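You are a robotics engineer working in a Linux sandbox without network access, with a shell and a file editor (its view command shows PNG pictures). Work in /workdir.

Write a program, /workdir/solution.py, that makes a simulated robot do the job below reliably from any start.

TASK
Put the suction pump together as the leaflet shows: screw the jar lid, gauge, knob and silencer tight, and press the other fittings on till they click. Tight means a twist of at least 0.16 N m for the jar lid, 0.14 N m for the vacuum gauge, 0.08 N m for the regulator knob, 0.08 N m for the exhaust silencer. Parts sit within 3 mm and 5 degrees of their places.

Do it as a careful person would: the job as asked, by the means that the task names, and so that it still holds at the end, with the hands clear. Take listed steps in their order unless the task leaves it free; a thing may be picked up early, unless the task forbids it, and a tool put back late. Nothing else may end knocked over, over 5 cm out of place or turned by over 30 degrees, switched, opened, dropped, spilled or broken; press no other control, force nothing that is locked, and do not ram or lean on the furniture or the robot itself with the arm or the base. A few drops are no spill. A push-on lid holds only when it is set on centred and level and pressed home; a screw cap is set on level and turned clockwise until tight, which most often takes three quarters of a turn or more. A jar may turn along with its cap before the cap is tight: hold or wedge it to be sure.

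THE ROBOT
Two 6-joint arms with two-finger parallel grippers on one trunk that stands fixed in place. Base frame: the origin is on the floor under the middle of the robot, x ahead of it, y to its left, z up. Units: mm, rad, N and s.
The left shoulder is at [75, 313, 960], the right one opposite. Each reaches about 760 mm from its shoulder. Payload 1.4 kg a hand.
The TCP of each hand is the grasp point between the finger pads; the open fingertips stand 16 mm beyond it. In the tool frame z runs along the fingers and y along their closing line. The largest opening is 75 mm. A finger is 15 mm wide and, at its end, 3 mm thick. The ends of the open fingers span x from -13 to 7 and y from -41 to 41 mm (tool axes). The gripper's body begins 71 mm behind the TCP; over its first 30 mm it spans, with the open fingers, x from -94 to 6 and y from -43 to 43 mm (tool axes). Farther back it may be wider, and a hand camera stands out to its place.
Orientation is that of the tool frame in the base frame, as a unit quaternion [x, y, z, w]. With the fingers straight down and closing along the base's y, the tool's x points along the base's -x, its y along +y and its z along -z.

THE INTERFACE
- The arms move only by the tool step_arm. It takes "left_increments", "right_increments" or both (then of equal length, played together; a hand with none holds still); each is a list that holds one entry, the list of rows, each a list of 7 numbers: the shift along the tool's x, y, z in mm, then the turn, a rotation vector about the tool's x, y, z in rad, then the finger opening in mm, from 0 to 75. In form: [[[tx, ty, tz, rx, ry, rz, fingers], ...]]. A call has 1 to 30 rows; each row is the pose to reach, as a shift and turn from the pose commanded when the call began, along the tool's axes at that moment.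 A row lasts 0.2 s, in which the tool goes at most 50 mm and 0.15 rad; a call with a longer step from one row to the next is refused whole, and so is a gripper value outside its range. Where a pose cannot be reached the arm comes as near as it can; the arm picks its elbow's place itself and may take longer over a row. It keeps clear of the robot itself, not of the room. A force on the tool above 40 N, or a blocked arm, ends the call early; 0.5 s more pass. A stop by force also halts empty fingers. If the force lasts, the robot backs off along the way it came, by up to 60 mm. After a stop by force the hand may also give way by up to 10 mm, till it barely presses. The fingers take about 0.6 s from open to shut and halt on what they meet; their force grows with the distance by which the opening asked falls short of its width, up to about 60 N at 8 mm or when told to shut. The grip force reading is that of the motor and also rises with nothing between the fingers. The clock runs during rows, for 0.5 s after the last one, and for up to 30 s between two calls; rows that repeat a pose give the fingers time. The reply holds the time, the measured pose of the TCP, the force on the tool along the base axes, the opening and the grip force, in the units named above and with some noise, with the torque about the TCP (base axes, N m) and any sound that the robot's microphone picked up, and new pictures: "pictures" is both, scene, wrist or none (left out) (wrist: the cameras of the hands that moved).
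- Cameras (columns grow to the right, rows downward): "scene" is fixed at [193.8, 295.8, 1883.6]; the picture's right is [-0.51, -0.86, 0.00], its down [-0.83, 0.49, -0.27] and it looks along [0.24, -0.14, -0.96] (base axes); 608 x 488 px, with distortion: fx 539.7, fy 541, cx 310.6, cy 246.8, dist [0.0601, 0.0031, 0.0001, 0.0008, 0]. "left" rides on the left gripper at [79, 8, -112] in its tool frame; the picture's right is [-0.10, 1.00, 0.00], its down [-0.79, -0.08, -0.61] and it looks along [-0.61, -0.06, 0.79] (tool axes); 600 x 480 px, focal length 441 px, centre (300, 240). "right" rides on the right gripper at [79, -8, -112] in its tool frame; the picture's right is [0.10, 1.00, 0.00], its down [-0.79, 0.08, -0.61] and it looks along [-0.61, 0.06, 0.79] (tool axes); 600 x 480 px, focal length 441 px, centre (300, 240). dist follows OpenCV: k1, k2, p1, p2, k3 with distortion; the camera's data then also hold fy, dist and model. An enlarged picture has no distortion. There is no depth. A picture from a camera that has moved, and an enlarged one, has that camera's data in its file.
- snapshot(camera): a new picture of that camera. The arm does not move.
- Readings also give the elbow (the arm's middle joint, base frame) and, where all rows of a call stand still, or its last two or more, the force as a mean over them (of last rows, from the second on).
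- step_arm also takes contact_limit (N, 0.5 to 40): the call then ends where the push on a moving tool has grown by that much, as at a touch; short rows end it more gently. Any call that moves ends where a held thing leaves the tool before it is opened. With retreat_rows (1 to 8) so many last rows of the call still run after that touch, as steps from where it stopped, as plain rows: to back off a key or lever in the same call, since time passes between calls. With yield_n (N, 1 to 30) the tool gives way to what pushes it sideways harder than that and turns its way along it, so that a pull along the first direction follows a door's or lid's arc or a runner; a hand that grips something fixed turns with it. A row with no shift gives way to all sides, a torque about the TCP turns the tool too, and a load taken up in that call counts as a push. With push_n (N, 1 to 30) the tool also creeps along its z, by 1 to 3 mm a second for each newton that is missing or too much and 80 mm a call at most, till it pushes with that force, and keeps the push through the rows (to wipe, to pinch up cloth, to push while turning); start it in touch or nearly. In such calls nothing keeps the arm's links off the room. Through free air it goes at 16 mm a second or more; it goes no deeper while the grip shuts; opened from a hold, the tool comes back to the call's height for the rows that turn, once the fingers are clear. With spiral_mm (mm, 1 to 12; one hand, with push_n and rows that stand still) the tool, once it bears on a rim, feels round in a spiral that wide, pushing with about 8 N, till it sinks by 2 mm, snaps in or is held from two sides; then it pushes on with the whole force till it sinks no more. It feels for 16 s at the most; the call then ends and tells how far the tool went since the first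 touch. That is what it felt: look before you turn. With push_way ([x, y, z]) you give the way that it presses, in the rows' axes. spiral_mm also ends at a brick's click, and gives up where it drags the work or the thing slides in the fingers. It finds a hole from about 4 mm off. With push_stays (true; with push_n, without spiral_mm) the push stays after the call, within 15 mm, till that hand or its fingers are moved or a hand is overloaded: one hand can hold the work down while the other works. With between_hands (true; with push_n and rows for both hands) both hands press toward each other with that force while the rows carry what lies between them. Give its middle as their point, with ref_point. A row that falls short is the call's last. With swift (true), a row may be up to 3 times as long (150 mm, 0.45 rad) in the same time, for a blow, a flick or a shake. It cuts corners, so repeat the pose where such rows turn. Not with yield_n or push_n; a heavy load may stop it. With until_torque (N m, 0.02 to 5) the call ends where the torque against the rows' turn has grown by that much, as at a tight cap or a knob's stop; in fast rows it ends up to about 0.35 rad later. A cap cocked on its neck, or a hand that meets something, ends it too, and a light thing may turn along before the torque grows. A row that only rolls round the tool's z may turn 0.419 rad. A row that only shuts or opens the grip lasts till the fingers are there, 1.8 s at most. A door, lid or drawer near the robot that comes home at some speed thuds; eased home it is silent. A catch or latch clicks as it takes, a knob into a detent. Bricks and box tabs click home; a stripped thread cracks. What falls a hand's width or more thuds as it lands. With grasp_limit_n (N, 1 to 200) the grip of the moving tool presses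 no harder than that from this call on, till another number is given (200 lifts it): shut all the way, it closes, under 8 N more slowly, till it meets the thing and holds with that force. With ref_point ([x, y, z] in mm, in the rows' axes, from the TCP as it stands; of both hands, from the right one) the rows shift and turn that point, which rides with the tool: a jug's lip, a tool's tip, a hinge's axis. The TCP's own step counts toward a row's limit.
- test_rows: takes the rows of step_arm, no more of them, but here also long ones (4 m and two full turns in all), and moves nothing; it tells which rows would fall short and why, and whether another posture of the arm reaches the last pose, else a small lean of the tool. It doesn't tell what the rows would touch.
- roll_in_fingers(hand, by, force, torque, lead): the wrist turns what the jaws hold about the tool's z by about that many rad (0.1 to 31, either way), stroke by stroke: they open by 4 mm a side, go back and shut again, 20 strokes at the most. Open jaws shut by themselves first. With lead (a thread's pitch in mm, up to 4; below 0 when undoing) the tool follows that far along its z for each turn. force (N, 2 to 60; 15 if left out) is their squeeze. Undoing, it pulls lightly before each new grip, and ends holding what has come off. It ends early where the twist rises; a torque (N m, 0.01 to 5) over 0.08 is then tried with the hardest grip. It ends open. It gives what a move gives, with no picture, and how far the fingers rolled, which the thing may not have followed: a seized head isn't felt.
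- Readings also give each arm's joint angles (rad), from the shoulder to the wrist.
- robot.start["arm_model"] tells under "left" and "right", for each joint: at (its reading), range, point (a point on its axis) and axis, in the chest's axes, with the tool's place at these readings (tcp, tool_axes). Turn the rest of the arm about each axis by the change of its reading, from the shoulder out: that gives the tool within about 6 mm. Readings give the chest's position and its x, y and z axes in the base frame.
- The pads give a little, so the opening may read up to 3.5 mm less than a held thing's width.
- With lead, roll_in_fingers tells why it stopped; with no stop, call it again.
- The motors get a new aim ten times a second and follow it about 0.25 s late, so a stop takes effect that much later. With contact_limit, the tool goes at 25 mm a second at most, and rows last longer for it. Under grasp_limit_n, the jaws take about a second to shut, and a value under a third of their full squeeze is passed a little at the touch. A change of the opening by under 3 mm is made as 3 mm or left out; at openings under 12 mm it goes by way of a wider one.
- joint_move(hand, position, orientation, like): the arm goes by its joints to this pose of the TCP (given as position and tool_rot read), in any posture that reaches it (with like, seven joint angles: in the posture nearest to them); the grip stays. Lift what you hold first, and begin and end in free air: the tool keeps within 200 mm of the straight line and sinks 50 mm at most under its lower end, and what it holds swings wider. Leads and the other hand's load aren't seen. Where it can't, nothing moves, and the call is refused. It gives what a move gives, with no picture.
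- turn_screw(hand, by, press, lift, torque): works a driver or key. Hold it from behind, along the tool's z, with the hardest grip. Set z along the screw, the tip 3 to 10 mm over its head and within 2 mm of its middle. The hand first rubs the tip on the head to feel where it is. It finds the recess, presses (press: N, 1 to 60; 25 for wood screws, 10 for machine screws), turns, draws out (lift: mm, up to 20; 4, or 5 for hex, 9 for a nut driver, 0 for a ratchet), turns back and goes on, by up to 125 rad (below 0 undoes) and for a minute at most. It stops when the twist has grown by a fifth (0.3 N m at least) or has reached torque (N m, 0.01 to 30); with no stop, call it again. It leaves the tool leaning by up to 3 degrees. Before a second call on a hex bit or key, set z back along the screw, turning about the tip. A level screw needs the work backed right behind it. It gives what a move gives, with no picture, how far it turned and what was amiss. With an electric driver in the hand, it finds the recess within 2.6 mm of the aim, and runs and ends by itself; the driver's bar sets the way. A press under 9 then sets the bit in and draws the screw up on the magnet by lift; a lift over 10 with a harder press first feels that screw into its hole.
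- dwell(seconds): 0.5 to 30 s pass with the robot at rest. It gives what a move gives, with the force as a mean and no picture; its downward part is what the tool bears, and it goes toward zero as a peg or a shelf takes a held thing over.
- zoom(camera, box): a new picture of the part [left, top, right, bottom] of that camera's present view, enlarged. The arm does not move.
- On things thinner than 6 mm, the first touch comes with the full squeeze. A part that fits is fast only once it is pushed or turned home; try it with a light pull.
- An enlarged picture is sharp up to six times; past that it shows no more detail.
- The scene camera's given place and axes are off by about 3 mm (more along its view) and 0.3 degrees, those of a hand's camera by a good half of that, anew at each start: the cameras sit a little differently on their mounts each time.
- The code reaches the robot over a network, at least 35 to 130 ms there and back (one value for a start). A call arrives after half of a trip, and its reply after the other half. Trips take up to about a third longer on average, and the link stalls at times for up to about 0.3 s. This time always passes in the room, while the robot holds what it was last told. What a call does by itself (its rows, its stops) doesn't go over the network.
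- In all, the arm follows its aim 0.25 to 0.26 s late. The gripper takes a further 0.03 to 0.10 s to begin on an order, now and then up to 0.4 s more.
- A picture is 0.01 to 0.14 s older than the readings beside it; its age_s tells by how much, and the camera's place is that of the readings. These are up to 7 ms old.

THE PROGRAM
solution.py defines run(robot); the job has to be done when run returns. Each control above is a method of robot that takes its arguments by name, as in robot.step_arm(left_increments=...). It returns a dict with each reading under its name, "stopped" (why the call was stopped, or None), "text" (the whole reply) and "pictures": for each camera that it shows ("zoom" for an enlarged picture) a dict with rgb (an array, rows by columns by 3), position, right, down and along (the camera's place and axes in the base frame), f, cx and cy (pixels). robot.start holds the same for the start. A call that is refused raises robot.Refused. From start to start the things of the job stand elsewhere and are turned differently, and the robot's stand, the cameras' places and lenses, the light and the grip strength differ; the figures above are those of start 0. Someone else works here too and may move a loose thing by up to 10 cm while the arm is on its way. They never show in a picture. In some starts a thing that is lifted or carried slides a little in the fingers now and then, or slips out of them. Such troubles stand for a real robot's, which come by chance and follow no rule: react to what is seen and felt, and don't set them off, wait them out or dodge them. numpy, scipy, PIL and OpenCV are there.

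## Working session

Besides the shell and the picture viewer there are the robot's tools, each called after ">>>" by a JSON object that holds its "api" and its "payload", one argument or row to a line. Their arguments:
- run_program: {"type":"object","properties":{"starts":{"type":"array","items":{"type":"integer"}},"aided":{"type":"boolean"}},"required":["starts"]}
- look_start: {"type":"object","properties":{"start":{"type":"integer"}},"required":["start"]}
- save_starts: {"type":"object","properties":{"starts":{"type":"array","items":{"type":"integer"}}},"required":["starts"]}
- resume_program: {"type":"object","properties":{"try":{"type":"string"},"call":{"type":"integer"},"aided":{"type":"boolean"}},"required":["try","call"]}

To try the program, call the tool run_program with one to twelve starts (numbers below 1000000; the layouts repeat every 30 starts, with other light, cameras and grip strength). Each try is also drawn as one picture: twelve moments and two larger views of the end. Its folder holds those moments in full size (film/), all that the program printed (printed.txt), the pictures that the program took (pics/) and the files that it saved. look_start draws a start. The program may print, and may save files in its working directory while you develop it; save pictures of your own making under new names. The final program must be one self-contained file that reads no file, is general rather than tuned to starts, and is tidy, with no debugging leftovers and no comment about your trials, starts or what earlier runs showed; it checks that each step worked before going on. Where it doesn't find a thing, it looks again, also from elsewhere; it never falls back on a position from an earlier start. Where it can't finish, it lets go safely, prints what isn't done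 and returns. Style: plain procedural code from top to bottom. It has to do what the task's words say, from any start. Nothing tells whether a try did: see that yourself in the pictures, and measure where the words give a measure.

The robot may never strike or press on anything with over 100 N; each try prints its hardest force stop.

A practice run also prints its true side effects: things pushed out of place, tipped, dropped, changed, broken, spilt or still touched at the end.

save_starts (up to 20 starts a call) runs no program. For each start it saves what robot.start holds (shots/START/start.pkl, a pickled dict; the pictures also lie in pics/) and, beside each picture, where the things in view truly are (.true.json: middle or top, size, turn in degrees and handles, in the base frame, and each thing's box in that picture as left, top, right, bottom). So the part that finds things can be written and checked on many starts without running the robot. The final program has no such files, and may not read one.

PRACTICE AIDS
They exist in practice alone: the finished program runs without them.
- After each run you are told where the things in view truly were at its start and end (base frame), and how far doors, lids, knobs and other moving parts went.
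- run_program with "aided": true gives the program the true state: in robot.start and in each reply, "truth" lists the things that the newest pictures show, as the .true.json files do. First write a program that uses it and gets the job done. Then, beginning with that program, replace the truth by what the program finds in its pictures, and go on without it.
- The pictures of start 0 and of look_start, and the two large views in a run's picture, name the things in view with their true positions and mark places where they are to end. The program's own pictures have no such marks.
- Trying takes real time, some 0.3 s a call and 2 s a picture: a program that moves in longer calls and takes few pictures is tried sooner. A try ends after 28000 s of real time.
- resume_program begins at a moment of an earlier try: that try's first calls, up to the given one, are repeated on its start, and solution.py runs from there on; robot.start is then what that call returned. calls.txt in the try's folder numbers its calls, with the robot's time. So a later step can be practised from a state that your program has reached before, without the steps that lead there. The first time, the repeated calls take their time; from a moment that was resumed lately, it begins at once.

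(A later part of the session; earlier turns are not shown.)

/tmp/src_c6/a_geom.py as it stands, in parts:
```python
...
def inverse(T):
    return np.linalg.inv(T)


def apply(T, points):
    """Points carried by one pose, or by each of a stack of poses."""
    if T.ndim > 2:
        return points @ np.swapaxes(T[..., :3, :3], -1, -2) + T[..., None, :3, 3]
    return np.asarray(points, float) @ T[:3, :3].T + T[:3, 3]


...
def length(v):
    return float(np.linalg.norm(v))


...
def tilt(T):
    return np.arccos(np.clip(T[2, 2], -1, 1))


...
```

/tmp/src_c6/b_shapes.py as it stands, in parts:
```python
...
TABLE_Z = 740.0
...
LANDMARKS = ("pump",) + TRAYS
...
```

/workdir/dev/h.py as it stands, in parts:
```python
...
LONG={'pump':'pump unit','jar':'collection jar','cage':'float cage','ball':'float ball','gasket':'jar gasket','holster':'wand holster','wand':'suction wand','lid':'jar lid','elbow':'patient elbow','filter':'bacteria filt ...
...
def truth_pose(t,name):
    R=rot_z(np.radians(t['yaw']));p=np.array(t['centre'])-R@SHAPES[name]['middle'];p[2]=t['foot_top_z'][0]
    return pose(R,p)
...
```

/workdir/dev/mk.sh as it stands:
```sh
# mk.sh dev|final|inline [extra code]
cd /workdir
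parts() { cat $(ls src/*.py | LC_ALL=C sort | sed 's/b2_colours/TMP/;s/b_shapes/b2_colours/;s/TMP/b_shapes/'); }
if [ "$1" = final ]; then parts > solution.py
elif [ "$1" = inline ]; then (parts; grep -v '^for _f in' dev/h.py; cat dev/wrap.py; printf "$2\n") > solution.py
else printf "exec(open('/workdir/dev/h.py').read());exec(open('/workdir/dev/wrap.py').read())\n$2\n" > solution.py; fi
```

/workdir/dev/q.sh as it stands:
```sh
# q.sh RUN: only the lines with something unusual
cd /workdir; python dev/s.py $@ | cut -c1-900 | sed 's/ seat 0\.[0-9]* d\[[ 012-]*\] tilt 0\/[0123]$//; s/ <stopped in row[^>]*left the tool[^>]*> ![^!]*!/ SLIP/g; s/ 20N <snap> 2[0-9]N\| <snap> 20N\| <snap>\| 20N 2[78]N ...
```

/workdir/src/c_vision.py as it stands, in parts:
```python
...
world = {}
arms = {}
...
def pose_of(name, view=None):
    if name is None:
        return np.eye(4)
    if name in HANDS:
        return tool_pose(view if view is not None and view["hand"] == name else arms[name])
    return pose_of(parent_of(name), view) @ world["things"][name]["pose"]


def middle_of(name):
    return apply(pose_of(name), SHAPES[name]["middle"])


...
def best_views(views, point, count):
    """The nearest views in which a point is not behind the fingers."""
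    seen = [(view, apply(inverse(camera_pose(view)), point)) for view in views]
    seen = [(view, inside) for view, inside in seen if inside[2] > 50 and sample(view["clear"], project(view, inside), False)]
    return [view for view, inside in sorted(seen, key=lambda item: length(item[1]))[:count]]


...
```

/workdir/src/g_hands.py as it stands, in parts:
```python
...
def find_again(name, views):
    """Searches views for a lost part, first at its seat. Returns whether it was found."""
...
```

```bash
cd /workdir && bash dev/mk.sh final; bash dev/q.sh 038
```

```text
## 038_start32 <head pan, tilt: [0.031, 1.063]> <head pan, tilt: [0.031, 1.063]> <head pan, tilt: [0.031, 1.063]> <head pan, tilt: [0.031, 1.063]> <head pan, tilt: [0.031, 1.063]> <head pan, tilt: [0.031, 1.063]> <head pan, tilt: [0.031, 1.063]> <head pan, tilt: [0.031, 1.063]> <head pan, tilt: [0.031, 1.063]> <head pan, tilt: [0.031, 1.063]> <head pan, tilt: [0.031, 1.063]> <head pan, tilt: [0.031, 1.063]> <head pan, tilt: [0.031, 1.063]> <head pan, tilt: [0.031, 1.063]> <head pan, tilt: [0.031, 1.063]> <head pan, tilt: [0.031, 1.063]> <head pan, tilt: [0.031, 1.063]> <head pan, tilt: [0.031, 1.063]> <head pan, tilt: [0.031, 1.063]> <head pan, tilt: [0.031, 1.063]> <head pan, tilt: [0.031, 1.063]> <head pan, tilt: [0.031, 1.063]> <head pan, tilt: [0.031, 1.063]> <head pan, tilt: [0.031, 1.063]> <head pan, tilt: [0.031, 1.063]> <head pan, tilt: [0.031, 1.063]> <head pan, tilt: [0.031, 1.063]> <head pan, tilt: [0.031, 1.063]> <head pan, tilt: [0.031, 1.063]> <head pan, tilt: [0.031, 1.063]> <head pan, tilt: [0.031, 1.063]> <head pan, tilt: [0.031, 1.063]> <head pan, tilt: [0.031, 1.063]> <head pan, tilt: [0.031, 1.063]> <head pan, tilt: [0.031, 1.063]> <head pan, tilt: [0.031, 1.063]> <head pan, tilt: [0.031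, 1.063]> <head pan, tilt: [0.031, 1.063]> <head pan, tilt: [0.031, 1.063]> <head pan, tilt: [0.031, 1.063]> <head pan, tilt: [0.031, 1.063]> <head pan, tilt: [0.031, 1.063]> <head pan, tilt: [0.031, 1.063]> <head pan, tilt: [0.031, 1.063]> 170 #80 survey [] []
170s #80 jar: l0/10 <head pan, tilt: [0.031, 1.063]> <head pan, tilt: [0.031, 1.063]> <head pan, tilt: [0.031, 1.063]> <head pan, tilt: [0.031, 1.063]> L#85 <head pan, tilt: [0.031, 1.063]> <head pan, tilt: [0.031, 1.063]> !TEST DROP! SEARCH#87 <head pan, tilt: [0.031, 1.063]> <head pan, tilt: [0.031, 1.063]> <head pan, tilt: [0.031, 1.063]> <head pan, tilt: [0.031, 1.063]> <head pan, tilt: [0.031, 1.063]> {False 4 [539, 170, 792] 76} <head pan, tilt: [0.031, 1.063]> <head pan, tilt: [0.031, 1.063]> <head pan, tilt: [0.031, 1.063]> <head pan, tilt: [0.031, 1.063]> <head pan, tilt: [0.031, 1.063]> <head pan, tilt: [0.031, 1.063]> <head pan, tilt: [0.031, 1.063]> <head pan, tilt: [0.031, 1.063]> <head pan, tilt: [0.031, 1.063]> <head pan, tilt: [0.031, 1.063]> <head pan, tilt: [0.031, 1.063]> <head pan, tilt: [0.031, 1.063]> <head pan, tilt: [0.031, 1.063]> <head pan, tilt: [0.031, 1.063]> <head pan, tilt: [0.031, 1.063]> <head pan, tilt: [0.031, 1.063]> <head pan, tilt: [0.031, 1.063]> <head pan, tilt: [0.031, 1.063]> <head pan, tilt: [0.031, 1.063]> <head pan, tilt: [0.031, 1.063]> <head pan, tilt: [0.031, 1.063]> <head pan, tilt: [0.031, 1.063]> <head pan, tilt: [0.031, 1.063]> <head pan, tilt: [0.031, 1.063]> <head pan, tilt: [0.031, 1.063]> <head pan, tilt: [0.031, 1.063]> <head pan, tilt: [0.031, 1.063]> <head pan, tilt: [0.031, 1.063]> <head pan, tilt: [0.031, 1.063]> <head pan, tilt: [0.031, 1.063]> {False 32 [539, 170, 792] 76} SEARCH#154 <head pan, tilt: [0.031, 1.063]> <head pan, tilt: [0.031, 1.063]> <head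 pan, tilt: [0.031, 1.063]> <head pan, tilt: [0.031, 1.063]> <head pan, tilt: [0.031, 1.063]> <head pan, tilt: [0.031, 1.063]> <head pan, tilt: [0.031, 1.063]> <head pan, tilt: [0.031, 1.063]> <head pan, tilt: [0.031, 1.063]> <head pan, tilt: [0.031, 1.063]> <head pan, tilt: [0.031, 1.063]> <head pan, tilt: [0.031, 1.063]> <head pan, tilt: [0.031, 1.063]> <head pan, tilt: [0.031, 1.063]> <head pan, tilt: [0.031, 1.063]> <head pan, tilt: [0.031, 1.063]> <head pan, tilt: [0.031, 1.063]> <head pan, tilt: [0.031, 1.063]> <head pan, tilt: [0.031, 1.063]> <head pan, tilt: [0.031, 1.063]> <head pan, tilt: [0.031, 1.063]> <head pan, tilt: [0.031, 1.063]> <head pan, tilt: [0.031, 1.063]> <head pan, tilt: [0.031, 1.063]> <head pan, tilt: [0.031, 1.063]> <head pan, tilt: [0.031, 1.063]> <head pan, tilt: [0.031, 1.063]> <head pan, tilt: [0.031, 1.063]> <head pan, tilt: [0.031, 1.063]> <head pan, tilt: [0.031, 1.063]> {False 28 [539, 170, 792] 76}
444s #212 silencer: r3/90(hand over) <head pan, tilt: [0.031, 1.063]> <head pan, tilt: [0.031, 1.063]> <head pan, tilt: [0.031, 1.063]> <head pan, tilt: [0.031, 1.063]> <head pan, tilt: [0.031, 1.063]> R#218 <head pan, tilt: [0.031, 1.063]> <head pan, tilt: [0.031, 1.063]> <head pan, tilt: [0.031, 1.063]> <head pan, tilt: [0.031, 1.063]> <head pan, tilt: [0.031, 1.063]> <head pan, tilt: [0.031, 1.063]> L#226 <head pan, tilt: [0.031, 1.063]> <head pan, tilt: [0.031, 1.063]> <head pan, tilt: [0.031, 1.063]> !TEST DROP! SEARCH#229 <head pan, tilt: [0.031, 1.063]> <head pan, tilt: [0.031, 1.063]> <head pan, tilt: [0.031, 1.063]> <head pan, tilt: [0.031, 1.063]> <head pan, tilt: [0.031, 1.063]> {False 4 [511, -68, 856] 90} <head pan, tilt: [0.031, 1.063]> <head pan, tilt: [0.031, 1.063]> <head pan, tilt: [0.031, 1.063]> <head pan, tilt: [0.031,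 1.063]> <head pan, tilt: [0.031, 1.063]> <head pan, tilt: [0.031, 1.063]> <head pan, tilt: [0.031, 1.063]> <head pan, tilt: [0.031, 1.063]> <head pan, tilt: [0.031, 1.063]> <head pan, tilt: [0.031, 1.063]> <head pan, tilt: [0.031, 1.063]> <head pan, tilt: [0.031, 1.063]> <head pan, tilt: [0.031, 1.063]> <head pan, tilt: [0.031, 1.063]> <head pan, tilt: [0.031, 1.063]> <head pan, tilt: [0.031, 1.063]> <head pan, tilt: [0.031, 1.063]> <head pan, tilt: [0.031, 1.063]> <head pan, tilt: [0.031, 1.063]> <head pan, tilt: [0.031, 1.063]> <head pan, tilt: [0.031, 1.063]> <head pan, tilt: [0.031, 1.063]> <head pan, tilt: [0.031, 1.063]> <head pan, tilt: [0.031, 1.063]> <head pan, tilt: [0.031, 1.063]> <head pan, tilt: [0.031, 1.063]> <head pan, tilt: [0.031, 1.063]> <head pan, tilt: [0.031, 1.063]> <head pan, tilt: [0.031, 1.063]> <head pan, tilt: [0.031, 1.063]> <head pan, tilt: [0.031, 1.063]> {False 32 [511, -68, 856] 90} SEARCH#297 <head pan, tilt: [0.031, 1.063]> <head pan, tilt: [0.031, 1.063]> <head pan, tilt: [0.031, 1.063]> <head pan, tilt: [0.031, 1.063]> <head pan, tilt: [0.031, 1.063]> <head pan, tilt: [0.031, 1.063]> <head pan, tilt: [0.031, 1.063]> <head pan, tilt: [0.031, 1.063]> <head pan, tilt: [0.031, 1.063]> <head pan, tilt: [0.031, 1.063]> <head pan, tilt: [0.031, 1.063]> <head pan, tilt: [0.031, 1.063]> <head pan, tilt: [0.031, 1.063]> <head pan, tilt: [0.031, 1.063]> <head pan, tilt: [0.031, 1.063]> <head pan, tilt: [0.031, 1.063]> <head pan, tilt: [0.031, 1.063]> <head pan, tilt: [0.031, 1.063]> <head pan, tilt: [0.031, 1.063]> <head pan, tilt: [0.031, 1.063]> <head pan, tilt: [0.031, 1.063]> <head pan, tilt: [0.031, 1.063]> <head pan, tilt: [0.031, 1.063]> <head pan, tilt: [0.031, 1.063]> <head pan, tilt: [0.031, 1.063]> <head pan, tilt: [0.031, 1.063]> <head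 pan, tilt: [0.031, 1.063]> <head pan, tilt: [0.031, 1.063]> <head pan, tilt: [0.031, 1.063]> <head pan, tilt: [0.031, 1.063]> {False 28 [511, -68, 856] 90}
742s #355 knob: r0/30 <head pan, tilt: [0.031, 1.063]> <head pan, tilt: [0.031, 1.063]> <head pan, tilt: [0.031, 1.063]> <head pan, tilt: [0.031, 1.063]> <head pan, tilt: [0.031, 1.063]> <head pan, tilt: [0.031, 1.063]> <head pan, tilt: [0.031, 1.063]> <head pan, tilt: [0.031, 1.063]> R#364 <head pan, tilt: [0.031, 1.063]> <head pan, tilt: [0.031, 1.063]> !TEST DROP! SEARCH#366 <head pan, tilt: [0.031, 1.063]> <head pan, tilt: [0.031, 1.063]> <head pan, tilt: [0.031, 1.063]> <head pan, tilt: [0.031, 1.063]> {True 4 d[-1 -1 0] tilt 0/0 [418, -374, 758] 0} r0/10 <head pan, tilt: [0.031, 1.063]> <head pan, tilt: [0.031, 1.063]> <head pan, tilt: [0.031, 1.063]> <head pan, tilt: [0.031, 1.063]> <head pan, tilt: [0.031, 1.063]> <head pan, tilt: [0.031, 1.063]> <head pan, tilt: [0.031, 1.063]> <head pan, tilt: [0.031, 1.063]> R#383 <head pan, tilt: [0.031, 1.063]> <head pan, tilt: [0.031, 1.063]> <head pan, tilt: [0.031, 1.063]> <head pan, tilt: [0.031, 1.063]> <head pan, tilt: [0.031, 1.063]> in8 <head pan, tilt: [0.031, 1.063]> <head pan, tilt: [0.031, 1.063]> <head pan, tilt: [0.031, 1.063]> <head pan, tilt: [0.031, 1.063]> <head pan, tilt: [0.031, 1.063]> st:r/10/180 <head pan, tilt: [0.031, 1.063]> <head pan, tilt: [0.031, 1.063]> <head pan, tilt: [0.031, 1.063]> <head pan, tilt: [0.031, 1.063]> <head pan, tilt: [0.031, 1.063]> <head pan, tilt: [0.031, 1.063]> <head pan, tilt: [0.031, 1.063]> <head pan, tilt: [0.031, 1.063]> <head pan, tilt: [0.031, 1.063]> <head pan, tilt: [0.031, 1.063]> <head pan, tilt: [0.031, 1.063]> <head pan, tilt: [0.031, 1.063]> <head pan, tilt: [0.031, 1.063]> <head pan, tilt: [0.031, 1.063]>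 <head pan, tilt: [0.031, 1.063]> <head pan, tilt: [0.031, 1.063]> <head pan, tilt: [0.031, 1.063]> <head pan, tilt: [0.031, 1.063]> <head pan, tilt: [0.031, 1.063]> <head pan, tilt: [0.031, 1.063]> <head pan, tilt: [0.031, 1.063]> <head pan, tilt: [0.031, 1.063]> <head pan, tilt: [0.031, 1.063]> <head pan, tilt: [0.031, 1.063]> <head pan, tilt: [0.031, 1.063]> <head pan, tilt: [0.031, 1.063]> <head pan, tilt: [0.031, 1.063]> <head pan, tilt: [0.031, 1.063]> <head pan, tilt: [0.031, 1.063]> <head pan, tilt: [0.031, 1.063]> <head pan, tilt: [0.031, 1.063]> <head pan, tilt: [0.031, 1.063]> <head pan, tilt: [0.031, 1.063]> <head pan, tilt: [0.031, 1.063]> <head pan, tilt: [0.031, 1.063]> <head pan, tilt: [0.031, 1.063]> <head pan, tilt: [0.031, 1.063]> <head pan, tilt: [0.031, 1.063]> <head pan, tilt: [0.031, 1.063]> <head pan, tilt: [0.031, 1.063]> <head pan, tilt: [0.031, 1.063]> <head pan, tilt: [0.031, 1.063]> <head pan, tilt: [0.031, 1.063]> <head pan, tilt: [0.031, 1.063]> <head pan, tilt: [0.031, 1.063]> <head pan, tilt: [0.031, 1.063]> <head pan, tilt: [0.031, 1.063]> <head pan, tilt: [0.031, 1.063]> <head pan, tilt: [0.031, 1.063]> <head pan, tilt: [0.031, 1.063]> T2174 <head pan, tilt: [0.031, 1.063]> <head pan, tilt: [0.031, 1.063]> <head pan, tilt: [0.031, 1.063]> <head pan, tilt: [0.031, 1.063]> <head pan, tilt: [0.031, 1.063]> <head pan, tilt: [0.031, 1.063]> T2177 <head pan, tilt: [0.031, 1.063]> <head pan, tilt: [0.031, 1.063]>
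1012s #455 gauge: r0/10 <head pan, tilt: [0.031, 1.063]> <head pan, tilt: [0.031, 1.063]> <head pan, tilt: [0.031, 1.063]> <head pan, tilt: [0.031, 1.063]> R#460 <head pan, tilt: [0.031, 1.063]> <head pan, tilt: [0.031, 1.063] thud> !TEST DROP! SEARCH#462 <head pan, tilt: [0.031, 1.063]> <head pan, tilt: [0.031, 1.063]> <head pan, tilt: [0.031, 1.063]> <head pan, tilt: [0.031, 1.063]> {True 4 d[1 1 0] tilt 54/54 [510, -243, 762] 54} r0/-22 <head pan, tilt: [0.031, 1.063]> <head pan, tilt: [0.031, 1.063]> <head pan, tilt: [0.031, 1.063]> <head pan, tilt: [0.031, 1.063]> <head pan, tilt: [0.031, 1.063]> R#476 <head pan, tilt: [0.031, 1.063]> <head pan, tilt: [0.031, 1.063]> <head pan, tilt: [0.031, 1.063]> <head pan, tilt: [0.031, 1.063]> in3 <head pan, tilt: [0.031, 1.063]> <head pan, tilt: [0.031, 1.063]> <head pan, tilt: [0.031, 1.063]> <head pan, tilt: [0.031, 1.063]> <head pan, tilt: [0.031, 1.063]> st:r/10/180 <head pan, tilt: [0.031, 1.063]> <head pan, tilt: [0.031, 1.063]> <head pan, tilt: [0.031, 1.063]> <head pan, tilt: [0.031, 1.063]> <head pan, tilt: [0.031, 1.063]> <head pan, tilt: [0.031, 1.063]> <head pan, tilt: [0.031, 1.063]> <head pan, tilt: [0.031, 1.063]> <head pan, tilt: [0.031, 1.063]> <head pan, tilt: [0.031, 1.063]> <head pan, tilt: [0.031, 1.063]> <head pan, tilt: [0.031, 1.063]> <head pan, tilt: [0.031, 1.063]> <head pan, tilt: [0.031, 1.063]> <head pan, tilt: [0.031, 1.063]> <head pan, tilt: [0.031, 1.063]> <head pan, tilt: [0.031, 1.063]> <head pan, tilt: [0.031, 1.063]> <head pan, tilt: [0.031, 1.063]> T723 <head pan, tilt: [0.031, 1.063]> <head pan, tilt: [0.031, 1.063]> <head pan, tilt: [0.031, 1.063]> <head pan, tilt: [0.031, 1.063]> <head pan, tilt: [0.031, 1.063]> <head pan, tilt: [0.031, 1.063]> T726 <head pan, tilt: [0.031, 1.063]> <head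 pan, tilt: [0.031, 1.063]>
1160s #516 filter: r0/-33 <head pan, tilt: [0.031, 1.063]> <head pan, tilt: [0.031, 1.063]> <head pan, tilt: [0.031, 1.063]> <head pan, tilt: [0.031, 1.063]> <head pan, tilt: [0.031, 1.063]> R#522 <head pan, tilt: [0.031, 1.063]> <head pan, tilt: [0.031, 1.063] thud> !TEST DROP! SEARCH#524 <head pan, tilt: [0.031, 1.063]> <head pan, tilt: [0.031, 1.063]> <head pan, tilt: [0.031, 1.063]> <head pan, tilt: [0.031, 1.063]> {False 4 [596, -110, 759] 133} <head pan, tilt: [0.031, 1.063]> <head pan, tilt: [0.031, 1.063]> <head pan, tilt: [0.031, 1.063]> <head pan, tilt: [0.031, 1.063]> <head pan, tilt: [0.031, 1.063]> <head pan, tilt: [0.031, 1.063]> <head pan, tilt: [0.031, 1.063]> <head pan, tilt: [0.031, 1.063]> <head pan, tilt: [0.031, 1.063]> <head pan, tilt: [0.031, 1.063]> <head pan, tilt: [0.031, 1.063]> <head pan, tilt: [0.031, 1.063]> <head pan, tilt: [0.031, 1.063]> <head pan, tilt: [0.031, 1.063]> <head pan, tilt: [0.031, 1.063]> <head pan, tilt: [0.031, 1.063]> <head pan, tilt: [0.031, 1.063]> <head pan, tilt: [0.031, 1.063]> <head pan, tilt: [0.031, 1.063]> <head pan, tilt: [0.031, 1.063]> <head pan, tilt: [0.031, 1.063]> <head pan, tilt: [0.031, 1.063]> <head pan, tilt: [0.031, 1.063]> <head pan, tilt: [0.031, 1.063]> <head pan, tilt: [0.031, 1.063]> <head pan, tilt: [0.031, 1.063]> <head pan, tilt: [0.031, 1.063]> <head pan, tilt: [0.031, 1.063]> <head pan, tilt: [0.031, 1.063]> <head pan, tilt: [0.031, 1.063]> <head pan, tilt: [0.031, 1.063]> {False 32 [596, -110, 759] 133} SEARCH#591 <head pan, tilt: [0.031, 1.063]> <head pan, tilt: [0.031, 1.063]> <head pan, tilt: [0.031, 1.063]> <head pan, tilt: [0.031, 1.063]> <head pan, tilt: [0.031, 1.063]> <head pan, tilt: [0.031, 1.063]> <head pan, tilt: [0.031, 1.063]> <head pan, tilt: [0.031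, 1.063]> <head pan, tilt: [0.031, 1.063]> <head pan, tilt: [0.031, 1.063]> <head pan, tilt: [0.031, 1.063]> <head pan, tilt: [0.031, 1.063]> <head pan, tilt: [0.031, 1.063]> <head pan, tilt: [0.031, 1.063]> <head pan, tilt: [0.031, 1.063]> <head pan, tilt: [0.031, 1.063]> <head pan, tilt: [0.031, 1.063]> <head pan, tilt: [0.031, 1.063]> <head pan, tilt: [0.031, 1.063]> <head pan, tilt: [0.031, 1.063]> <head pan, tilt: [0.031, 1.063]> <head pan, tilt: [0.031, 1.063]> <head pan, tilt: [0.031, 1.063]> <head pan, tilt: [0.031, 1.063]> <head pan, tilt: [0.031, 1.063]> <head pan, tilt: [0.031, 1.063]> <head pan, tilt: [0.031, 1.063]> <head pan, tilt: [0.031, 1.063]> <head pan, tilt: [0.031, 1.063]> <head pan, tilt: [0.031, 1.063]> {False 28 [596, -110, 759] 133}
1399s #649 holster: l0/20 <head pan, tilt: [0.031, 1.063]> <head pan, tilt: [0.031, 1.063]> <head pan, tilt: [0.031, 1.063]> <head pan, tilt: [0.031, 1.063]> L#654 <head pan, tilt: [0.031, 1.063]> <head pan, tilt: [0.031, 1.063]> !TEST DROP! SEARCH#656 <head pan, tilt: [0.031, 1.063]> <head pan, tilt: [0.031, 1.063]> <head pan, tilt: [0.031, 1.063]> <head pan, tilt: [0.031, 1.063]> {True 4 d[-1 -2 0] tilt 90/90 [622, 280, 752] 90} l3/90(hand over) <head pan, tilt: [0.031, 1.063]> <head pan, tilt: [0.031, 1.063]> <head pan, tilt: [0.031, 1.063]> <head pan, tilt: [0.031, 1.063]> <head pan, tilt: [0.031, 1.063]> <head pan, tilt: [0.031, 1.063]> <head pan, tilt: [0.031, 1.063]> <head pan, tilt: [0.031, 1.063]> L#673 <head pan, tilt: [0.031, 1.063]> <head pan, tilt: [0.031, 1.063]> <head pan, tilt: [0.031, 1.063]> <head pan, tilt: [0.031, 1.063]> <head pan, tilt: [0.031, 1.063]> <head pan, tilt: [0.031, 1.063]> R#681 <head pan, tilt: [0.031, 1.063]> <head pan, tilt: [0.031, 1.063]> <head pan, tilt: [0.031, 1.063]> <head pan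, tilt: [0.031, 1.063]> <head pan, tilt: [0.031, 1.063]> <head pan, tilt: [0.031, 1.063]> <head pan, tilt: [0.031, 1.063]> <head pan, tilt: [0.031, 1.063]> <head pan, tilt: [0.031, 1.063]> in2 <head pan, tilt: [0.031, 1.063]> <head pan, tilt: [0.031, 1.063]> <head pan, tilt: [0.031, 1.063]> <head pan, tilt: [0.031, 1.063]>
1506s #697 pipe: r2/110(hand over) <head pan, tilt: [0.031, 1.063]> <head pan, tilt: [0.031, 1.063]> <head pan, tilt: [0.031, 1.063]> <head pan, tilt: [0.031, 1.063]> <head pan, tilt: [0.031, 1.063]> R#703 <head pan, tilt: [0.031, 1.063] stopped in row 8 (right hand)> <head pan, tilt: [0.031, 1.063]> <head pan, tilt: [0.031, 1.063]> !the right arm was stopped in row 8 (right hand): the held thing left the tool; the commanded p! SEARCH#706 <head pan, tilt: [0.031, 1.063]> <head pan, tilt: [0.031, 1.063]> <head pan, tilt: [0.031, 1.063]> <head pan, tilt: [0.031, 1.063]> {True 4 d[-3 0 1] tilt 96/97 [465, -352, 752] 97} r3/90(hand over) <head pan, tilt: [0.031, 1.063]> <head pan, tilt: [0.031, 1.063]> <head pan, tilt: [0.031, 1.063]> <head pan, tilt: [0.031, 1.063]> <head pan, tilt: [0.031, 1.063]> <head pan, tilt: [0.031, 1.063]> <head pan, tilt: [0.031, 1.063]> <head pan, tilt: [0.031, 1.063]> R#723 <head pan, tilt: [0.031, 1.063]> <head pan, tilt: [0.031, 1.063]> <head pan, tilt: [0.031, 1.063]> <head pan, tilt: [0.031, 1.063]> <head pan, tilt: [0.031, 1.063]> <head pan, tilt: [0.031, 1.063]> <head pan, tilt: [0.031, 1.063]> <head pan, tilt: [0.031, 1.063]> L#733 <head pan, tilt: [0.031, 1.063]> <head pan, tilt: [0.031, 1.063]> <head pan, tilt: [0.031, 1.063]> !TEST DROP! SEARCH#736 <head pan, tilt: [0.031, 1.063]> <head pan, tilt: [0.031, 1.063]> <head pan, tilt: [0.031, 1.063]> <head pan, tilt: [0.031, 1.063]> {True 4 d[ -5 58 -53] tilt 96/92 [493, 102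, 801] 92} !no grasp suits it! SEARCH#744 <head pan, tilt: [0.031, 1.063]> <head pan, tilt: [0.031, 1.063]> <head pan, tilt: [0.031, 1.063]> <head pan, tilt: [0.031, 1.063]> {False 4 [493, 102, 801] 92} <head pan, tilt: [0.031, 1.063]> <head pan, tilt: [0.031, 1.063]> <head pan, tilt: [0.031, 1.063]> <head pan, tilt: [0.031, 1.063]> <head pan, tilt: [0.031, 1.063]> <head pan, tilt: [0.031, 1.063]> <head pan, tilt: [0.031, 1.063]> <head pan, tilt: [0.031, 1.063]> <head pan, tilt: [0.031, 1.063]> <head pan, tilt: [0.031, 1.063]> <head pan, tilt: [0.031, 1.063]> <head pan, tilt: [0.031, 1.063]> <head pan, tilt: [0.031, 1.063]> <head pan, tilt: [0.031, 1.063]> <head pan, tilt: [0.031, 1.063]> <head pan, tilt: [0.031, 1.063]> <head pan, tilt: [0.031, 1.063]> <head pan, tilt: [0.031, 1.063]> <head pan, tilt: [0.031, 1.063]> <head pan, tilt: [0.031, 1.063]> <head pan, tilt: [0.031, 1.063]> <head pan, tilt: [0.031, 1.063]> <head pan, tilt: [0.031, 1.063]> <head pan, tilt: [0.031, 1.063]> <head pan, tilt: [0.031, 1.063]> <head pan, tilt: [0.031, 1.063]> <head pan, tilt: [0.031, 1.063]> <head pan, tilt: [0.031, 1.063]> <head pan, tilt: [0.031, 1.063]> <head pan, tilt: [0.031, 1.063]> {True 32 d[1 0 1] tilt 90/92 [493, 102, 801] 92} l4/10(hand over) <head pan, tilt: [0.031, 1.063]> <head pan, tilt: [0.031, 1.063]> <head pan, tilt: [0.031, 1.063]> <head pan, tilt: [0.031, 1.063]> !the fingers closed to 0 mm, which isn't its width! <head pan, tilt: [0.031, 1.063]> l4/20(hand over) <head pan, tilt: [0.031, 1.063]> !the pipe doesn't show where it was! <head pan, tilt: [0.031, 1.063]> <head pan, tilt: [0.031, 1.063]> <head pan, tilt: [0.031, 1.063]> <head pan, tilt: [0.031, 1.063]> {False 4 [481, 98, 791] 90} <head pan, tilt: [0.031, 1.063]> <head pan, tilt: [0.031, 1.063]> <head pan, tilt: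 [0.031, 1.063]> <head pan, tilt: [0.031, 1.063]> <head pan, tilt: [0.031, 1.063]> <head pan, tilt: [0.031, 1.063]> <head pan, tilt: [0.031, 1.063]> <head pan, tilt: [0.031, 1.063]> <head pan, tilt: [0.031, 1.063]> <head pan, tilt: [0.031, 1.063]> <head pan, tilt: [0.031, 1.063]> <head pan, tilt: [0.031, 1.063]> <head pan, tilt: [0.031, 1.063]> <head pan, tilt: [0.031, 1.063]> <head pan, tilt: [0.031, 1.063]> <head pan, tilt: [0.031, 1.063]> <head pan, tilt: [0.031, 1.063]> <head pan, tilt: [0.031, 1.063]> <head pan, tilt: [0.031, 1.063]> <head pan, tilt: [0.031, 1.063]> <head pan, tilt: [0.031, 1.063]> <head pan, tilt: [0.031, 1.063]> <head pan, tilt: [0.031, 1.063]> <head pan, tilt: [0.031, 1.063]> <head pan, tilt: [0.031, 1.063]> <head pan, tilt: [0.031, 1.063]> <head pan, tilt: [0.031, 1.063]> <head pan, tilt: [0.031, 1.063]> <head pan, tilt: [0.031, 1.063]> <head pan, tilt: [0.031, 1.063]> {False 32 [481, 98, 791] 90} SEARCH#884 <head pan, tilt: [0.031, 1.063]> <head pan, tilt: [0.031, 1.063]> <head pan, tilt: [0.031, 1.063]> <head pan, tilt: [0.031, 1.063]> <head pan, tilt: [0.031, 1.063]> <head pan, tilt: [0.031, 1.063]> <head pan, tilt: [0.031, 1.063]> <head pan, tilt: [0.031, 1.063]> <head pan, tilt: [0.031, 1.063]> <head pan, tilt: [0.031, 1.063]> <head pan, tilt: [0.031, 1.063]> <head pan, tilt: [0.031, 1.063]> <head pan, tilt: [0.031, 1.063]> <head pan, tilt: [0.031, 1.063]> <head pan, tilt: [0.031, 1.063]> <head pan, tilt: [0.031, 1.063]> <head pan, tilt: [0.031, 1.063]> <head pan, tilt: [0.031, 1.063]> <head pan, tilt: [0.031, 1.063]> <head pan, tilt: [0.031, 1.063]> <head pan, tilt: [0.031, 1.063]> <head pan, tilt: [0.031, 1.063]> <head pan, tilt: [0.031, 1.063]> <head pan, tilt: [0.031, 1.063]> <head pan, tilt: [0.031, 1.063]> <head pan, tilt: [0.031, 1.063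]> <head pan, tilt: [0.031, 1.063]> <head pan, tilt: [0.031, 1.063]> <head pan, tilt: [0.031, 1.063]> <head pan, tilt: [0.031, 1.063]> {False 28 [481, 98, 791] 90} !ABORTED!
1987s #942 wand: r0/55 <head pan, tilt: [0.031, 1.063]> <head pan, tilt: [0.031, 1.063]> <head pan, tilt: [0.031, 1.063]> <head pan, tilt: [0.031, 1.063]> <head pan, tilt: [0.031, 1.063]> <head pan, tilt: [0.031, 1.063]> <head pan, tilt: [0.031, 1.063]> R#950 <head pan, tilt: [0.031, 1.063]> <head pan, tilt: [0.031, 1.063] thud, thud> !TEST DROP! SEARCH#952 <head pan, tilt: [0.031, 1.063]> <head pan, tilt: [0.031, 1.063]> <head pan, tilt: [0.031, 1.063]> <head pan, tilt: [0.031, 1.063]> <head pan, tilt: [0.031, 1.063]> {True 4 d[0 0 0] tilt 80/80 [586, 66, 763] 80} !no grasp suits it! SEARCH#961 <head pan, tilt: [0.031, 1.063]> <head pan, tilt: [0.031, 1.063]> <head pan, tilt: [0.031, 1.063]> <head pan, tilt: [0.031, 1.063]> {True 4 d[0 0 0] tilt 80/80 [586, 66, 763] 80} !no grasp suits it! SEARCH#969 <head pan, tilt: [0.031, 1.063]> <head pan, tilt: [0.031, 1.063]> <head pan, tilt: [0.031, 1.063]> <head pan, tilt: [0.031, 1.063]> {True 4 d[ 1 0 -2] tilt 81/80 [586, 66, 763] 80} !no grasp suits it! SEARCH#977 <head pan, tilt: [0.031, 1.063]> <head pan, tilt: [0.031, 1.063]> <head pan, tilt: [0.031, 1.063]> <head pan, tilt: [0.031, 1.063]> <head pan, tilt: [0.031, 1.063]> {True 4 d[ 1 -1 -2] tilt 80/80 [586, 66, 763] 80} !no grasp suits it! SEARCH#986 <head pan, tilt: [0.031, 1.063]> <head pan, tilt: [0.031, 1.063]> <head pan, tilt: [0.031, 1.063]> <head pan, tilt: [0.031, 1.063]> {True 4 d[ 1 -1 1] tilt 79/80 [586, 66, 763] 80} !no grasp suits it! SEARCH#994 <head pan, tilt: [0.031, 1.063]> <head pan, tilt: [0.031, 1.063]> <head pan, tilt: [0.031, 1.063]> <head pan, tilt: [0.031, 1.063]> {True 4 d[ 0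 -1 0] tilt 80/80 [586, 66, 763] 80} !ABORTED!
2146s #1002 handle: r2/-70(hand over) <head pan, tilt: [0.031, 1.063]> <head pan, tilt: [0.031, 1.063]> <head pan, tilt: [0.031, 1.063]> <head pan, tilt: [0.031, 1.063]> <head pan, tilt: [0.031, 1.063]> <head pan, tilt: [0.031, 1.063]> <head pan, tilt: [0.031, 1.063]> <head pan, tilt: [0.031, 1.063]> <head pan, tilt: [0.031, 1.063]> R#1012 <head pan, tilt: [0.031, 1.063]> <head pan, tilt: [0.031, 1.063]> <head pan, tilt: [0.031, 1.063]> <head pan, tilt: [0.031, 1.063]> <head pan, tilt: [0.031, 1.063]> <head pan, tilt: [0.031, 1.063]> <head pan, tilt: [0.031, 1.063]> L#1021 <head pan, tilt: [0.031, 1.063]> <head pan, tilt: [0.031, 1.063]> <head pan, tilt: [0.031, 1.063]> !TEST DROP! SEARCH#1024 <head pan, tilt: [0.031, 1.063]> <head pan, tilt: [0.031, 1.063]> <head pan, tilt: [0.031, 1.063]> <head pan, tilt: [0.031, 1.063]> <head pan, tilt: [0.031, 1.063]> {False 4 [217, 37, 772] 180} <head pan, tilt: [0.031, 1.063]> <head pan, tilt: [0.031, 1.063]> <head pan, tilt: [0.031, 1.063]> <head pan, tilt: [0.031, 1.063]> <head pan, tilt: [0.031, 1.063]> <head pan, tilt: [0.031, 1.063]> <head pan, tilt: [0.031, 1.063]> <head pan, tilt: [0.031, 1.063]> <head pan, tilt: [0.031, 1.063]> <head pan, tilt: [0.031, 1.063]> <head pan, tilt: [0.031, 1.063]> <head pan, tilt: [0.031, 1.063]> <head pan, tilt: [0.031, 1.063]> <head pan, tilt: [0.031, 1.063]> <head pan, tilt: [0.031, 1.063]> <head pan, tilt: [0.031, 1.063]> <head pan, tilt: [0.031, 1.063]> <head pan, tilt: [0.031, 1.063]> <head pan, tilt: [0.031, 1.063]> <head pan, tilt: [0.031, 1.063]> <head pan, tilt: [0.031, 1.063]> <head pan, tilt: [0.031, 1.063]> <head pan, tilt: [0.031, 1.063]> <head pan, tilt: [0.031, 1.063]> <head pan, tilt: [0.031, 1.063]> <head pan, tilt: [0.031, 1.063]>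 <head pan, tilt: [0.031, 1.063]> <head pan, tilt: [0.031, 1.063]> <head pan, tilt: [0.031, 1.063]> <head pan, tilt: [0.031, 1.063]> <head pan, tilt: [0.031, 1.063]> {True 32 d[0 1 1] tilt 179/180 [217, 37, 772] 180} r3/180(hand over) <head pan, tilt: [0.031, 1.063]> <head pan, tilt: [0.031, 1.063]> <head pan, tilt: [0.031, 1.063]> <head pan, tilt: [0.031, 1.063]> R#1097 <head pan, tilt: [0.031, 1.063]> <head pan, tilt: [0.031, 1.063]> <head pan, tilt: [0.031, 1.063]> <head pan, tilt: [0.031, 1.063]> <head pan, tilt: [0.031, 1.063]> <head pan, tilt: [0.031, 1.063]> <head pan, tilt: [0.031, 1.063]> L#1106 <head pan, tilt: [0.031, 1.063]> <head pan, tilt: [0.031, 1.063]> <head pan, tilt: [0.031, 1.063]> <head pan, tilt: [0.031, 1.063]> <head pan, tilt: [0.031, 1.063]> <head pan, tilt: [0.031, 1.063]> in6 <head pan, tilt: [0.031, 1.063]> <head pan, tilt: [0.031, 1.063]> <head pan, tilt: [0.031, 1.063]> <head pan, tilt: [0.031, 1.063] snap> 20N <head pan, tilt: [0.031, 1.063]> <head pan, tilt: [0.031, 1.063]> <head pan, tilt: [0.031, 1.063]> seat 0.46 d[-1 0 -1] tilt 0/0 <head pan, tilt: [0.031, 1.063]>
Not fitted: jar, cage, ball, gasket, lid, silencer, elbow, filter, pipe, wand
2412 #1123 end; real 2699 in calls 2257
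## 038_start39 172 #80 survey [] [] <towed [533.  -3. 802.] [541.0, -6.0, 799.0]> <towed [488. -13. 802.] [497.0, -19.0, 799.0]> !something is in the hand's way!
478s #226 jar: l0/40 L#231 <thud> !TEST DROP! SEARCH#233 {True 4 d[1 0 0] tilt 89/90 [727, 343, 768] 90} l2/130(hand over) L#250 R#259 in1
600s #273 cage: l0/48 L#281 !TEST DROP! SEARCH#283 {False 4 [547, -93, 870] 53} {False 32 [547, -93, 870] 53} SEARCH#351 {False 28 [547, -93, 870] 53}
865s #409 lid: l0/48 L#416 <thud> !TEST DROP! SEARCH#418 {True 4 d[0 0 0] tilt 0/0 [577, 318, 764] 0} l0/48 L#431 MISS[ 13.3 -14.2 30.4] in7 st:r/30/120 T534 T538
1068s #492 silencer: r0/75(set down) !the silencer doesn't show where it was! {True 4 d[0 1 0] tilt 90/90 [520, -206, 757] 90} r4/-150(hand over) R#508 L#518 <thud> !TEST DROP! SEARCH#522 {True 4 d[-1 0 0] tilt 90/90 [482, 148, 752] 90} l0/63 L#540 in3 st:l/10/180 T724 T728
1276s #581 knob: r0/30 !the knob doesn't show where it was! {True 4 d[ 0 -2 0] tilt 0/0 [350, -277, 758] 0} r0/30 R#599 <thud> !TEST DROP! SEARCH#601 {True 4 d[-1 0 1] tilt 73/73 [417, -175, 757] 73} r0/-90(hand over) !something is in the hand's way! l0/-33 L#624 in7 in8 in7 in8 in7 !it doesn't go in! SEARCH#681 {True 4 d[ 1 0 -1] tilt 82/90 [404, -183, 758] 90} l0/-33 !the knob doesn't show where it was! {True 4 d[-1 -1 1] tilt 90/90 [404, -183, 758] 90} r0/-90(hand over) R#706 !the fingers closed to 0 mm, which isn't its width! !ABORTED! <right hand out of reach, approached as far as the arm can: r> !row 1 steps farther than a row can; nothing moved!
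1584s #720 gauge: r0/40 !the gauge doesn't show where it was! {True 4 d[ 0 -2 1] tilt 0/0 [531, -299, 759] 0} r0/40 !something is in the hand's way! r0/40 !something is in the hand's way! r0/40 !something is in the hand's way! r0/40 !the fingers closed to 58 mm, which isn't its width! r0/40 !the gauge doesn't show where it was! {True 4 d[-1 -1 0] tilt 0/0 [543, -270, 759] 0} r0/40 R#778 <thud> !TEST DROP! SEARCH#780 {True 4 d[ 1 0 -1] tilt 55/54 [614, -140, 758] 54} r3/90(set down) R#796 !ABORTED!
1785s #802 elbow: r5/63(hand over) R#811 L#821 <thud> !TEST DROP! SEARCH#833 {True 4 d[ 1 1 -1] tilt 90/90 [591, -140, 746] 90} r3/-70(set down) R#850 L#862 in9
1962s #881 filter: r0/30 !the filter doesn't show where it was! {False 4 [489, -265, 763] 45} {True 32 d[ 0 -1 0] tilt 44/45 [489, -265, 763] 45} r0/40 R#957 <thud> !TEST DROP! SEARCH#959 {False 4 [402, -52, 762] 90} {False 32 [402, -52, 762] 90} SEARCH#1026 {True 28 d[1 1 1] tilt 90/90 [402, -52, 762] 90} l2/-90(hand over) !ABORTED!
2405s #1097 holster: l0/48 !it has shifted! l0/55 L#1106 <thud> !TEST DROP! SEARCH#1108 {False 4 [476, -197, 760] 96} {False 32 [476, -197, 760] 96} SEARCH#1176 {True 28 d[-1 1 0] tilt 96/96 [476, -197, 760] 96} r0/-50 !the holster doesn't show where it was! {True 4 d[-1 0 -3] tilt 90/96 [476, -197, 760] 96} r2/90(hand over) R#1251 SLIP SEARCH#1254 {True 4 d[0 0 0] tilt 90/90 [468, -200, 756] 90} r0/-50 !it has shifted! r0/-50 R#1269 in1 !ABORTED!
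2767s #1279 pipe: r2/-33(hand over) !the pipe doesn't show where it was! {True 4 d[ 0 -1 0] tilt 3/3 [381, -392, 766] 3} r2/-22(hand over) R#1298 L#1307 <thud> !TEST DROP! SEARCH#1310 {False 4 [373, -11, 765] 31} {True 32 d[ 1 2 -1] tilt 31/31 [373, -11, 765] 31} l0/40 !the fingers closed to 0 mm, which isn't its width! l0/40 !the pipe doesn't show where it was! {True 4 d[ 1 2 -1] tilt 98/97 [385, -31, 748] 97} r2/-70(hand over) R#1408 L#1419 in4 20N 25N 28N <stopped in row 7 (left hand): the force on the tool passed i> !the left arm was stopped in row 7 (left hand): the force on the tool passed its limit at 74 N ! L#1442 !ABORTED!
3126s #1448 handle: r3/-22(hand over) !the handle doesn't show where it was! {True 4 d[ 1 1 -2] tilt 3/3 [523, -402, 775] 3} r3/-22(hand over) R#1466 L#1476 <thud> !TEST DROP! SEARCH#1479 {True 4 d[-1 -1 -6] tilt 92/90 [494, -157, 756] 90} r3/110(hand over) !the handle doesn't show where it was! {True 4 d[-1 -1 -1] tilt 90/90 [494, -157, 756] 90} r3/110(hand over) R#1505 L#1515 in6
Not fitted: cage, ball, gasket, knob, gauge, filter, holster, pipe, wand
3324 #1532 end; real 3728 in calls 3055
```

```bash
cd /workdir && sed -i "s/startswith(('left_','right_','chest',/startswith(('left_','right_','head ','chest',/" dev/wrap.py && sed -i '/TEXT head pan, tilt: \[[^]]*\]$/d; s/head pan, tilt: \[[^]]*\] //' runs/038_start32/o.txt && sed -i 's/^cd \/workdir; python dev\/s.py $@ |/cd \/workdir; python dev\/s.py $@ | cut -c1-900 |/' dev/q.sh && cat > dev/fb.py <<'EOF'
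"""fb.py [-j k] RUN..|RUN:n..: replays saved searches with the present code"""
exec(open('/workdir/dev/h.py').read())
def load_find(f):
    name,views,(w,a),tr=pickle.load(open(f,'rb'));world.clear();world.update(w);arms.update(a)
    for v in views: v['image']=v['image'].astype(np.float32)
    t=tr.get(LONG[name]);ref=min((l for l in LANDMARKS if LONG[l] in tr),key=lambda l:length(middle_of(l)-t['centre']))
    G=truth_pose(tr[LONG[ref]],ref);G[2,3]=TABLE_Z
    return name,views,apply(pose_of(ref)@inverse(G),np.array(t['centre'])),t.get('tilt',0)
def files(args): return sum([sorted(glob.glob('/workdir/runs/%s*/find_%s.pkl'%tuple((a+':*').split(':')[:2]))) for a in args],[])
if __name__=='__main__':
    A=sys.argv[1:];fs=files(A[2:])[int(A[1])::2] if A[0]=='-j' else files(A);ok=0;t0=time.time()
    for f in fs:
        name,views,c,tl=load_find(f);seen=len(best_views(views,c,99));r=find_again(name,views)
        good=r and length(middle_of(name)-c)<6 and (name=='ball' or abs(np.degrees(tilt(pose_of(name)))-tl)<10);ok+=good
        if not good: print(f.split('/')[3]+':'+f.split('_')[-1][:-4],name,'%d/%d'%(seen,len(views)),c.round().astype(int),tl,'WRONG %.0fmm %.0f'%(length(middle_of(name)-c),np.degrees(tilt(pose_of(name)))) if r else 'none',flush=True)
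    print(ok,'of',len(fs),'%.0f s'%(time.time()-t0))
EOF
export OMP_NUM_THREADS=1 OPENBLAS_NUM_THREADS=1; python dev/fb.py -j 0 035 036 037 038 >/tmp/o1 2>&1 & python dev/fb.py -j 1 035 036 037 038 >/tmp/o2 2>&1; wait; sort /tmp/o1 /tmp/o2 | cut -c1-150
```

```text
038_start32:1033 handle 0/4 [214  36 771] 180 none
038_start32:154 jar 11/32 [536 168 792] 76 none
038_start32:212 jar 6/28 [536 169 792] 76 none
038_start32:238 silencer 4/4 [507 -69 856] 90 none
038_start32:297 silencer 14/32 [507 -69 856] 90 none
038_start32:355 silencer 10/28 [508 -69 856] 90 none
038_start32:532 filter 3/4 [ 592 -111  759] 133 none
038_start32:591 filter 14/32 [ 592 -111  759] 133 none
038_start32:649 filter 11/28 [ 593 -111  759] 133 none
038_start32:744 pipe 1/4 [489 100 801] 92 WRONG 79mm 96
038_start32:752 pipe 4/4 [489 100 801] 92 none
038_start32:826 pipe 4/4 [477  96 791] 90 none
038_start32:884 pipe 13/32 [477  97 791] 90 none
038_start32:942 pipe 9/28 [478  97 791] 90 none
038_start32:96 jar 4/4 [536 168 792] 76 none
038_start39:1026 filter 7/32 [395 -49 763] 90 none
038_start39:1117 holster 3/4 [ 472 -195  760] 96 none
038_start39:1176 holster 11/32 [ 470 -195  760] 96 none
038_start39:1319 pipe 2/4 [364  -7 766] 31 none
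038_start39:1489 handle 3/4 [ 487 -153  756] 90 WRONG 6mm 91
038_start39:292 cage 4/4 [540 -92 870] 53 none
038_start39:351 cage 11/32 [539 -90 870] 53 none
038_start39:409 cage 6/28 [539 -90 870] 53 none
038_start39:892 filter 4/4 [ 483 -261  763] 45 none
038_start39:967 filter 0/4 [396 -48 763] 90 none
21 of 34 159 s
23 of 35 162 s
```

```bash
cd /workdir && ls src dev && wc -l src/*.py solution.py && cat dev/mk.sh
```

```text
dev:
__pycache__
all0.pkl
all1.pkl
all10.pkl
all11.pkl
all2.pkl
all3.pkl
all6.pkl
all9.pkl
base0.py
body.py
cal0.pkl
cal1.pkl
cal1.py
cal10.pkl
cal11.pkl
cal13.pkl
cal15.pkl
cal18.pkl
cal2.pkl
cal2.py
cal3.pkl
cal4.pkl
cal5.pkl
cal6.pkl
cal7.pkl
cal8.pkl
cal9.pkl
col.py
dims.py
dims2.py
drop.py
dry.py
dryall.sh
ed.py
ey.py
far.py
fb.py
find1.py
find2.py
fit1.py
fit2.py
fit3.py
full.py
g1.py
g_hands_old.py
h.py
jm.py
lb.py
lb.sh
lb2.py
lf.py
lk.py
lm.py
lm0.pkl
lm1.pkl
lm11.pkl
lm13.pkl
lm2.pkl
lm3.pkl
lm4.pkl
lm7.pkl
lm8.pkl
lm9.pkl
m1.py
mesh0.py
mk.sh
mv.py
pl.py
pl2.py
pl3.py
pl4.py
q.sh
rb.py
rect.py
rests.py
rt.py
s.py
sv.py
sv0.pkl
sv1.pkl
sv11.pkl
sv13.pkl
sv2.pkl
sv3.pkl
sv4.pkl
sv7.pkl
sv8.pkl
sv9.pkl
t1.py
t2.py
t3.py
tm.py
tr.py
why.py
wrap.py
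zooms.py
zshow.py

src:
a_geom.py
b2_colours.py
b_shapes.py
c_vision.py
d_motion.py
e_survey.py
f_plan.py
g_hands.py
h_main.py
   164 src/a_geom.py
    23 src/b2_colours.py
   216 src/b_shapes.py
   498 src/c_vision.py
   334 src/d_motion.py
   161 src/e_survey.py
   351 src/f_plan.py
   471 src/g_hands.py
   118 src/h_main.py
  2336 solution.py
  4672 total
# mk.sh dev|final|inline [extra code]
cd /workdir
parts() { cat $(ls src/*.py | LC_ALL=C sort | sed 's/b2_colours/TMP/;s/b_shapes/b2_colours/;s/TMP/b_shapes/'); }
if [ "$1" = final ]; then parts > solution.py
elif [ "$1" = inline ]; then (parts; grep -v '^for _f in' dev/h.py; cat dev/wrap.py; printf "$2\n") > solution.py
else printf "exec(open('/workdir/dev/h.py').read());exec(open('/workdir/dev/wrap.py').read())\n$2\n" > solution.py; fi
```

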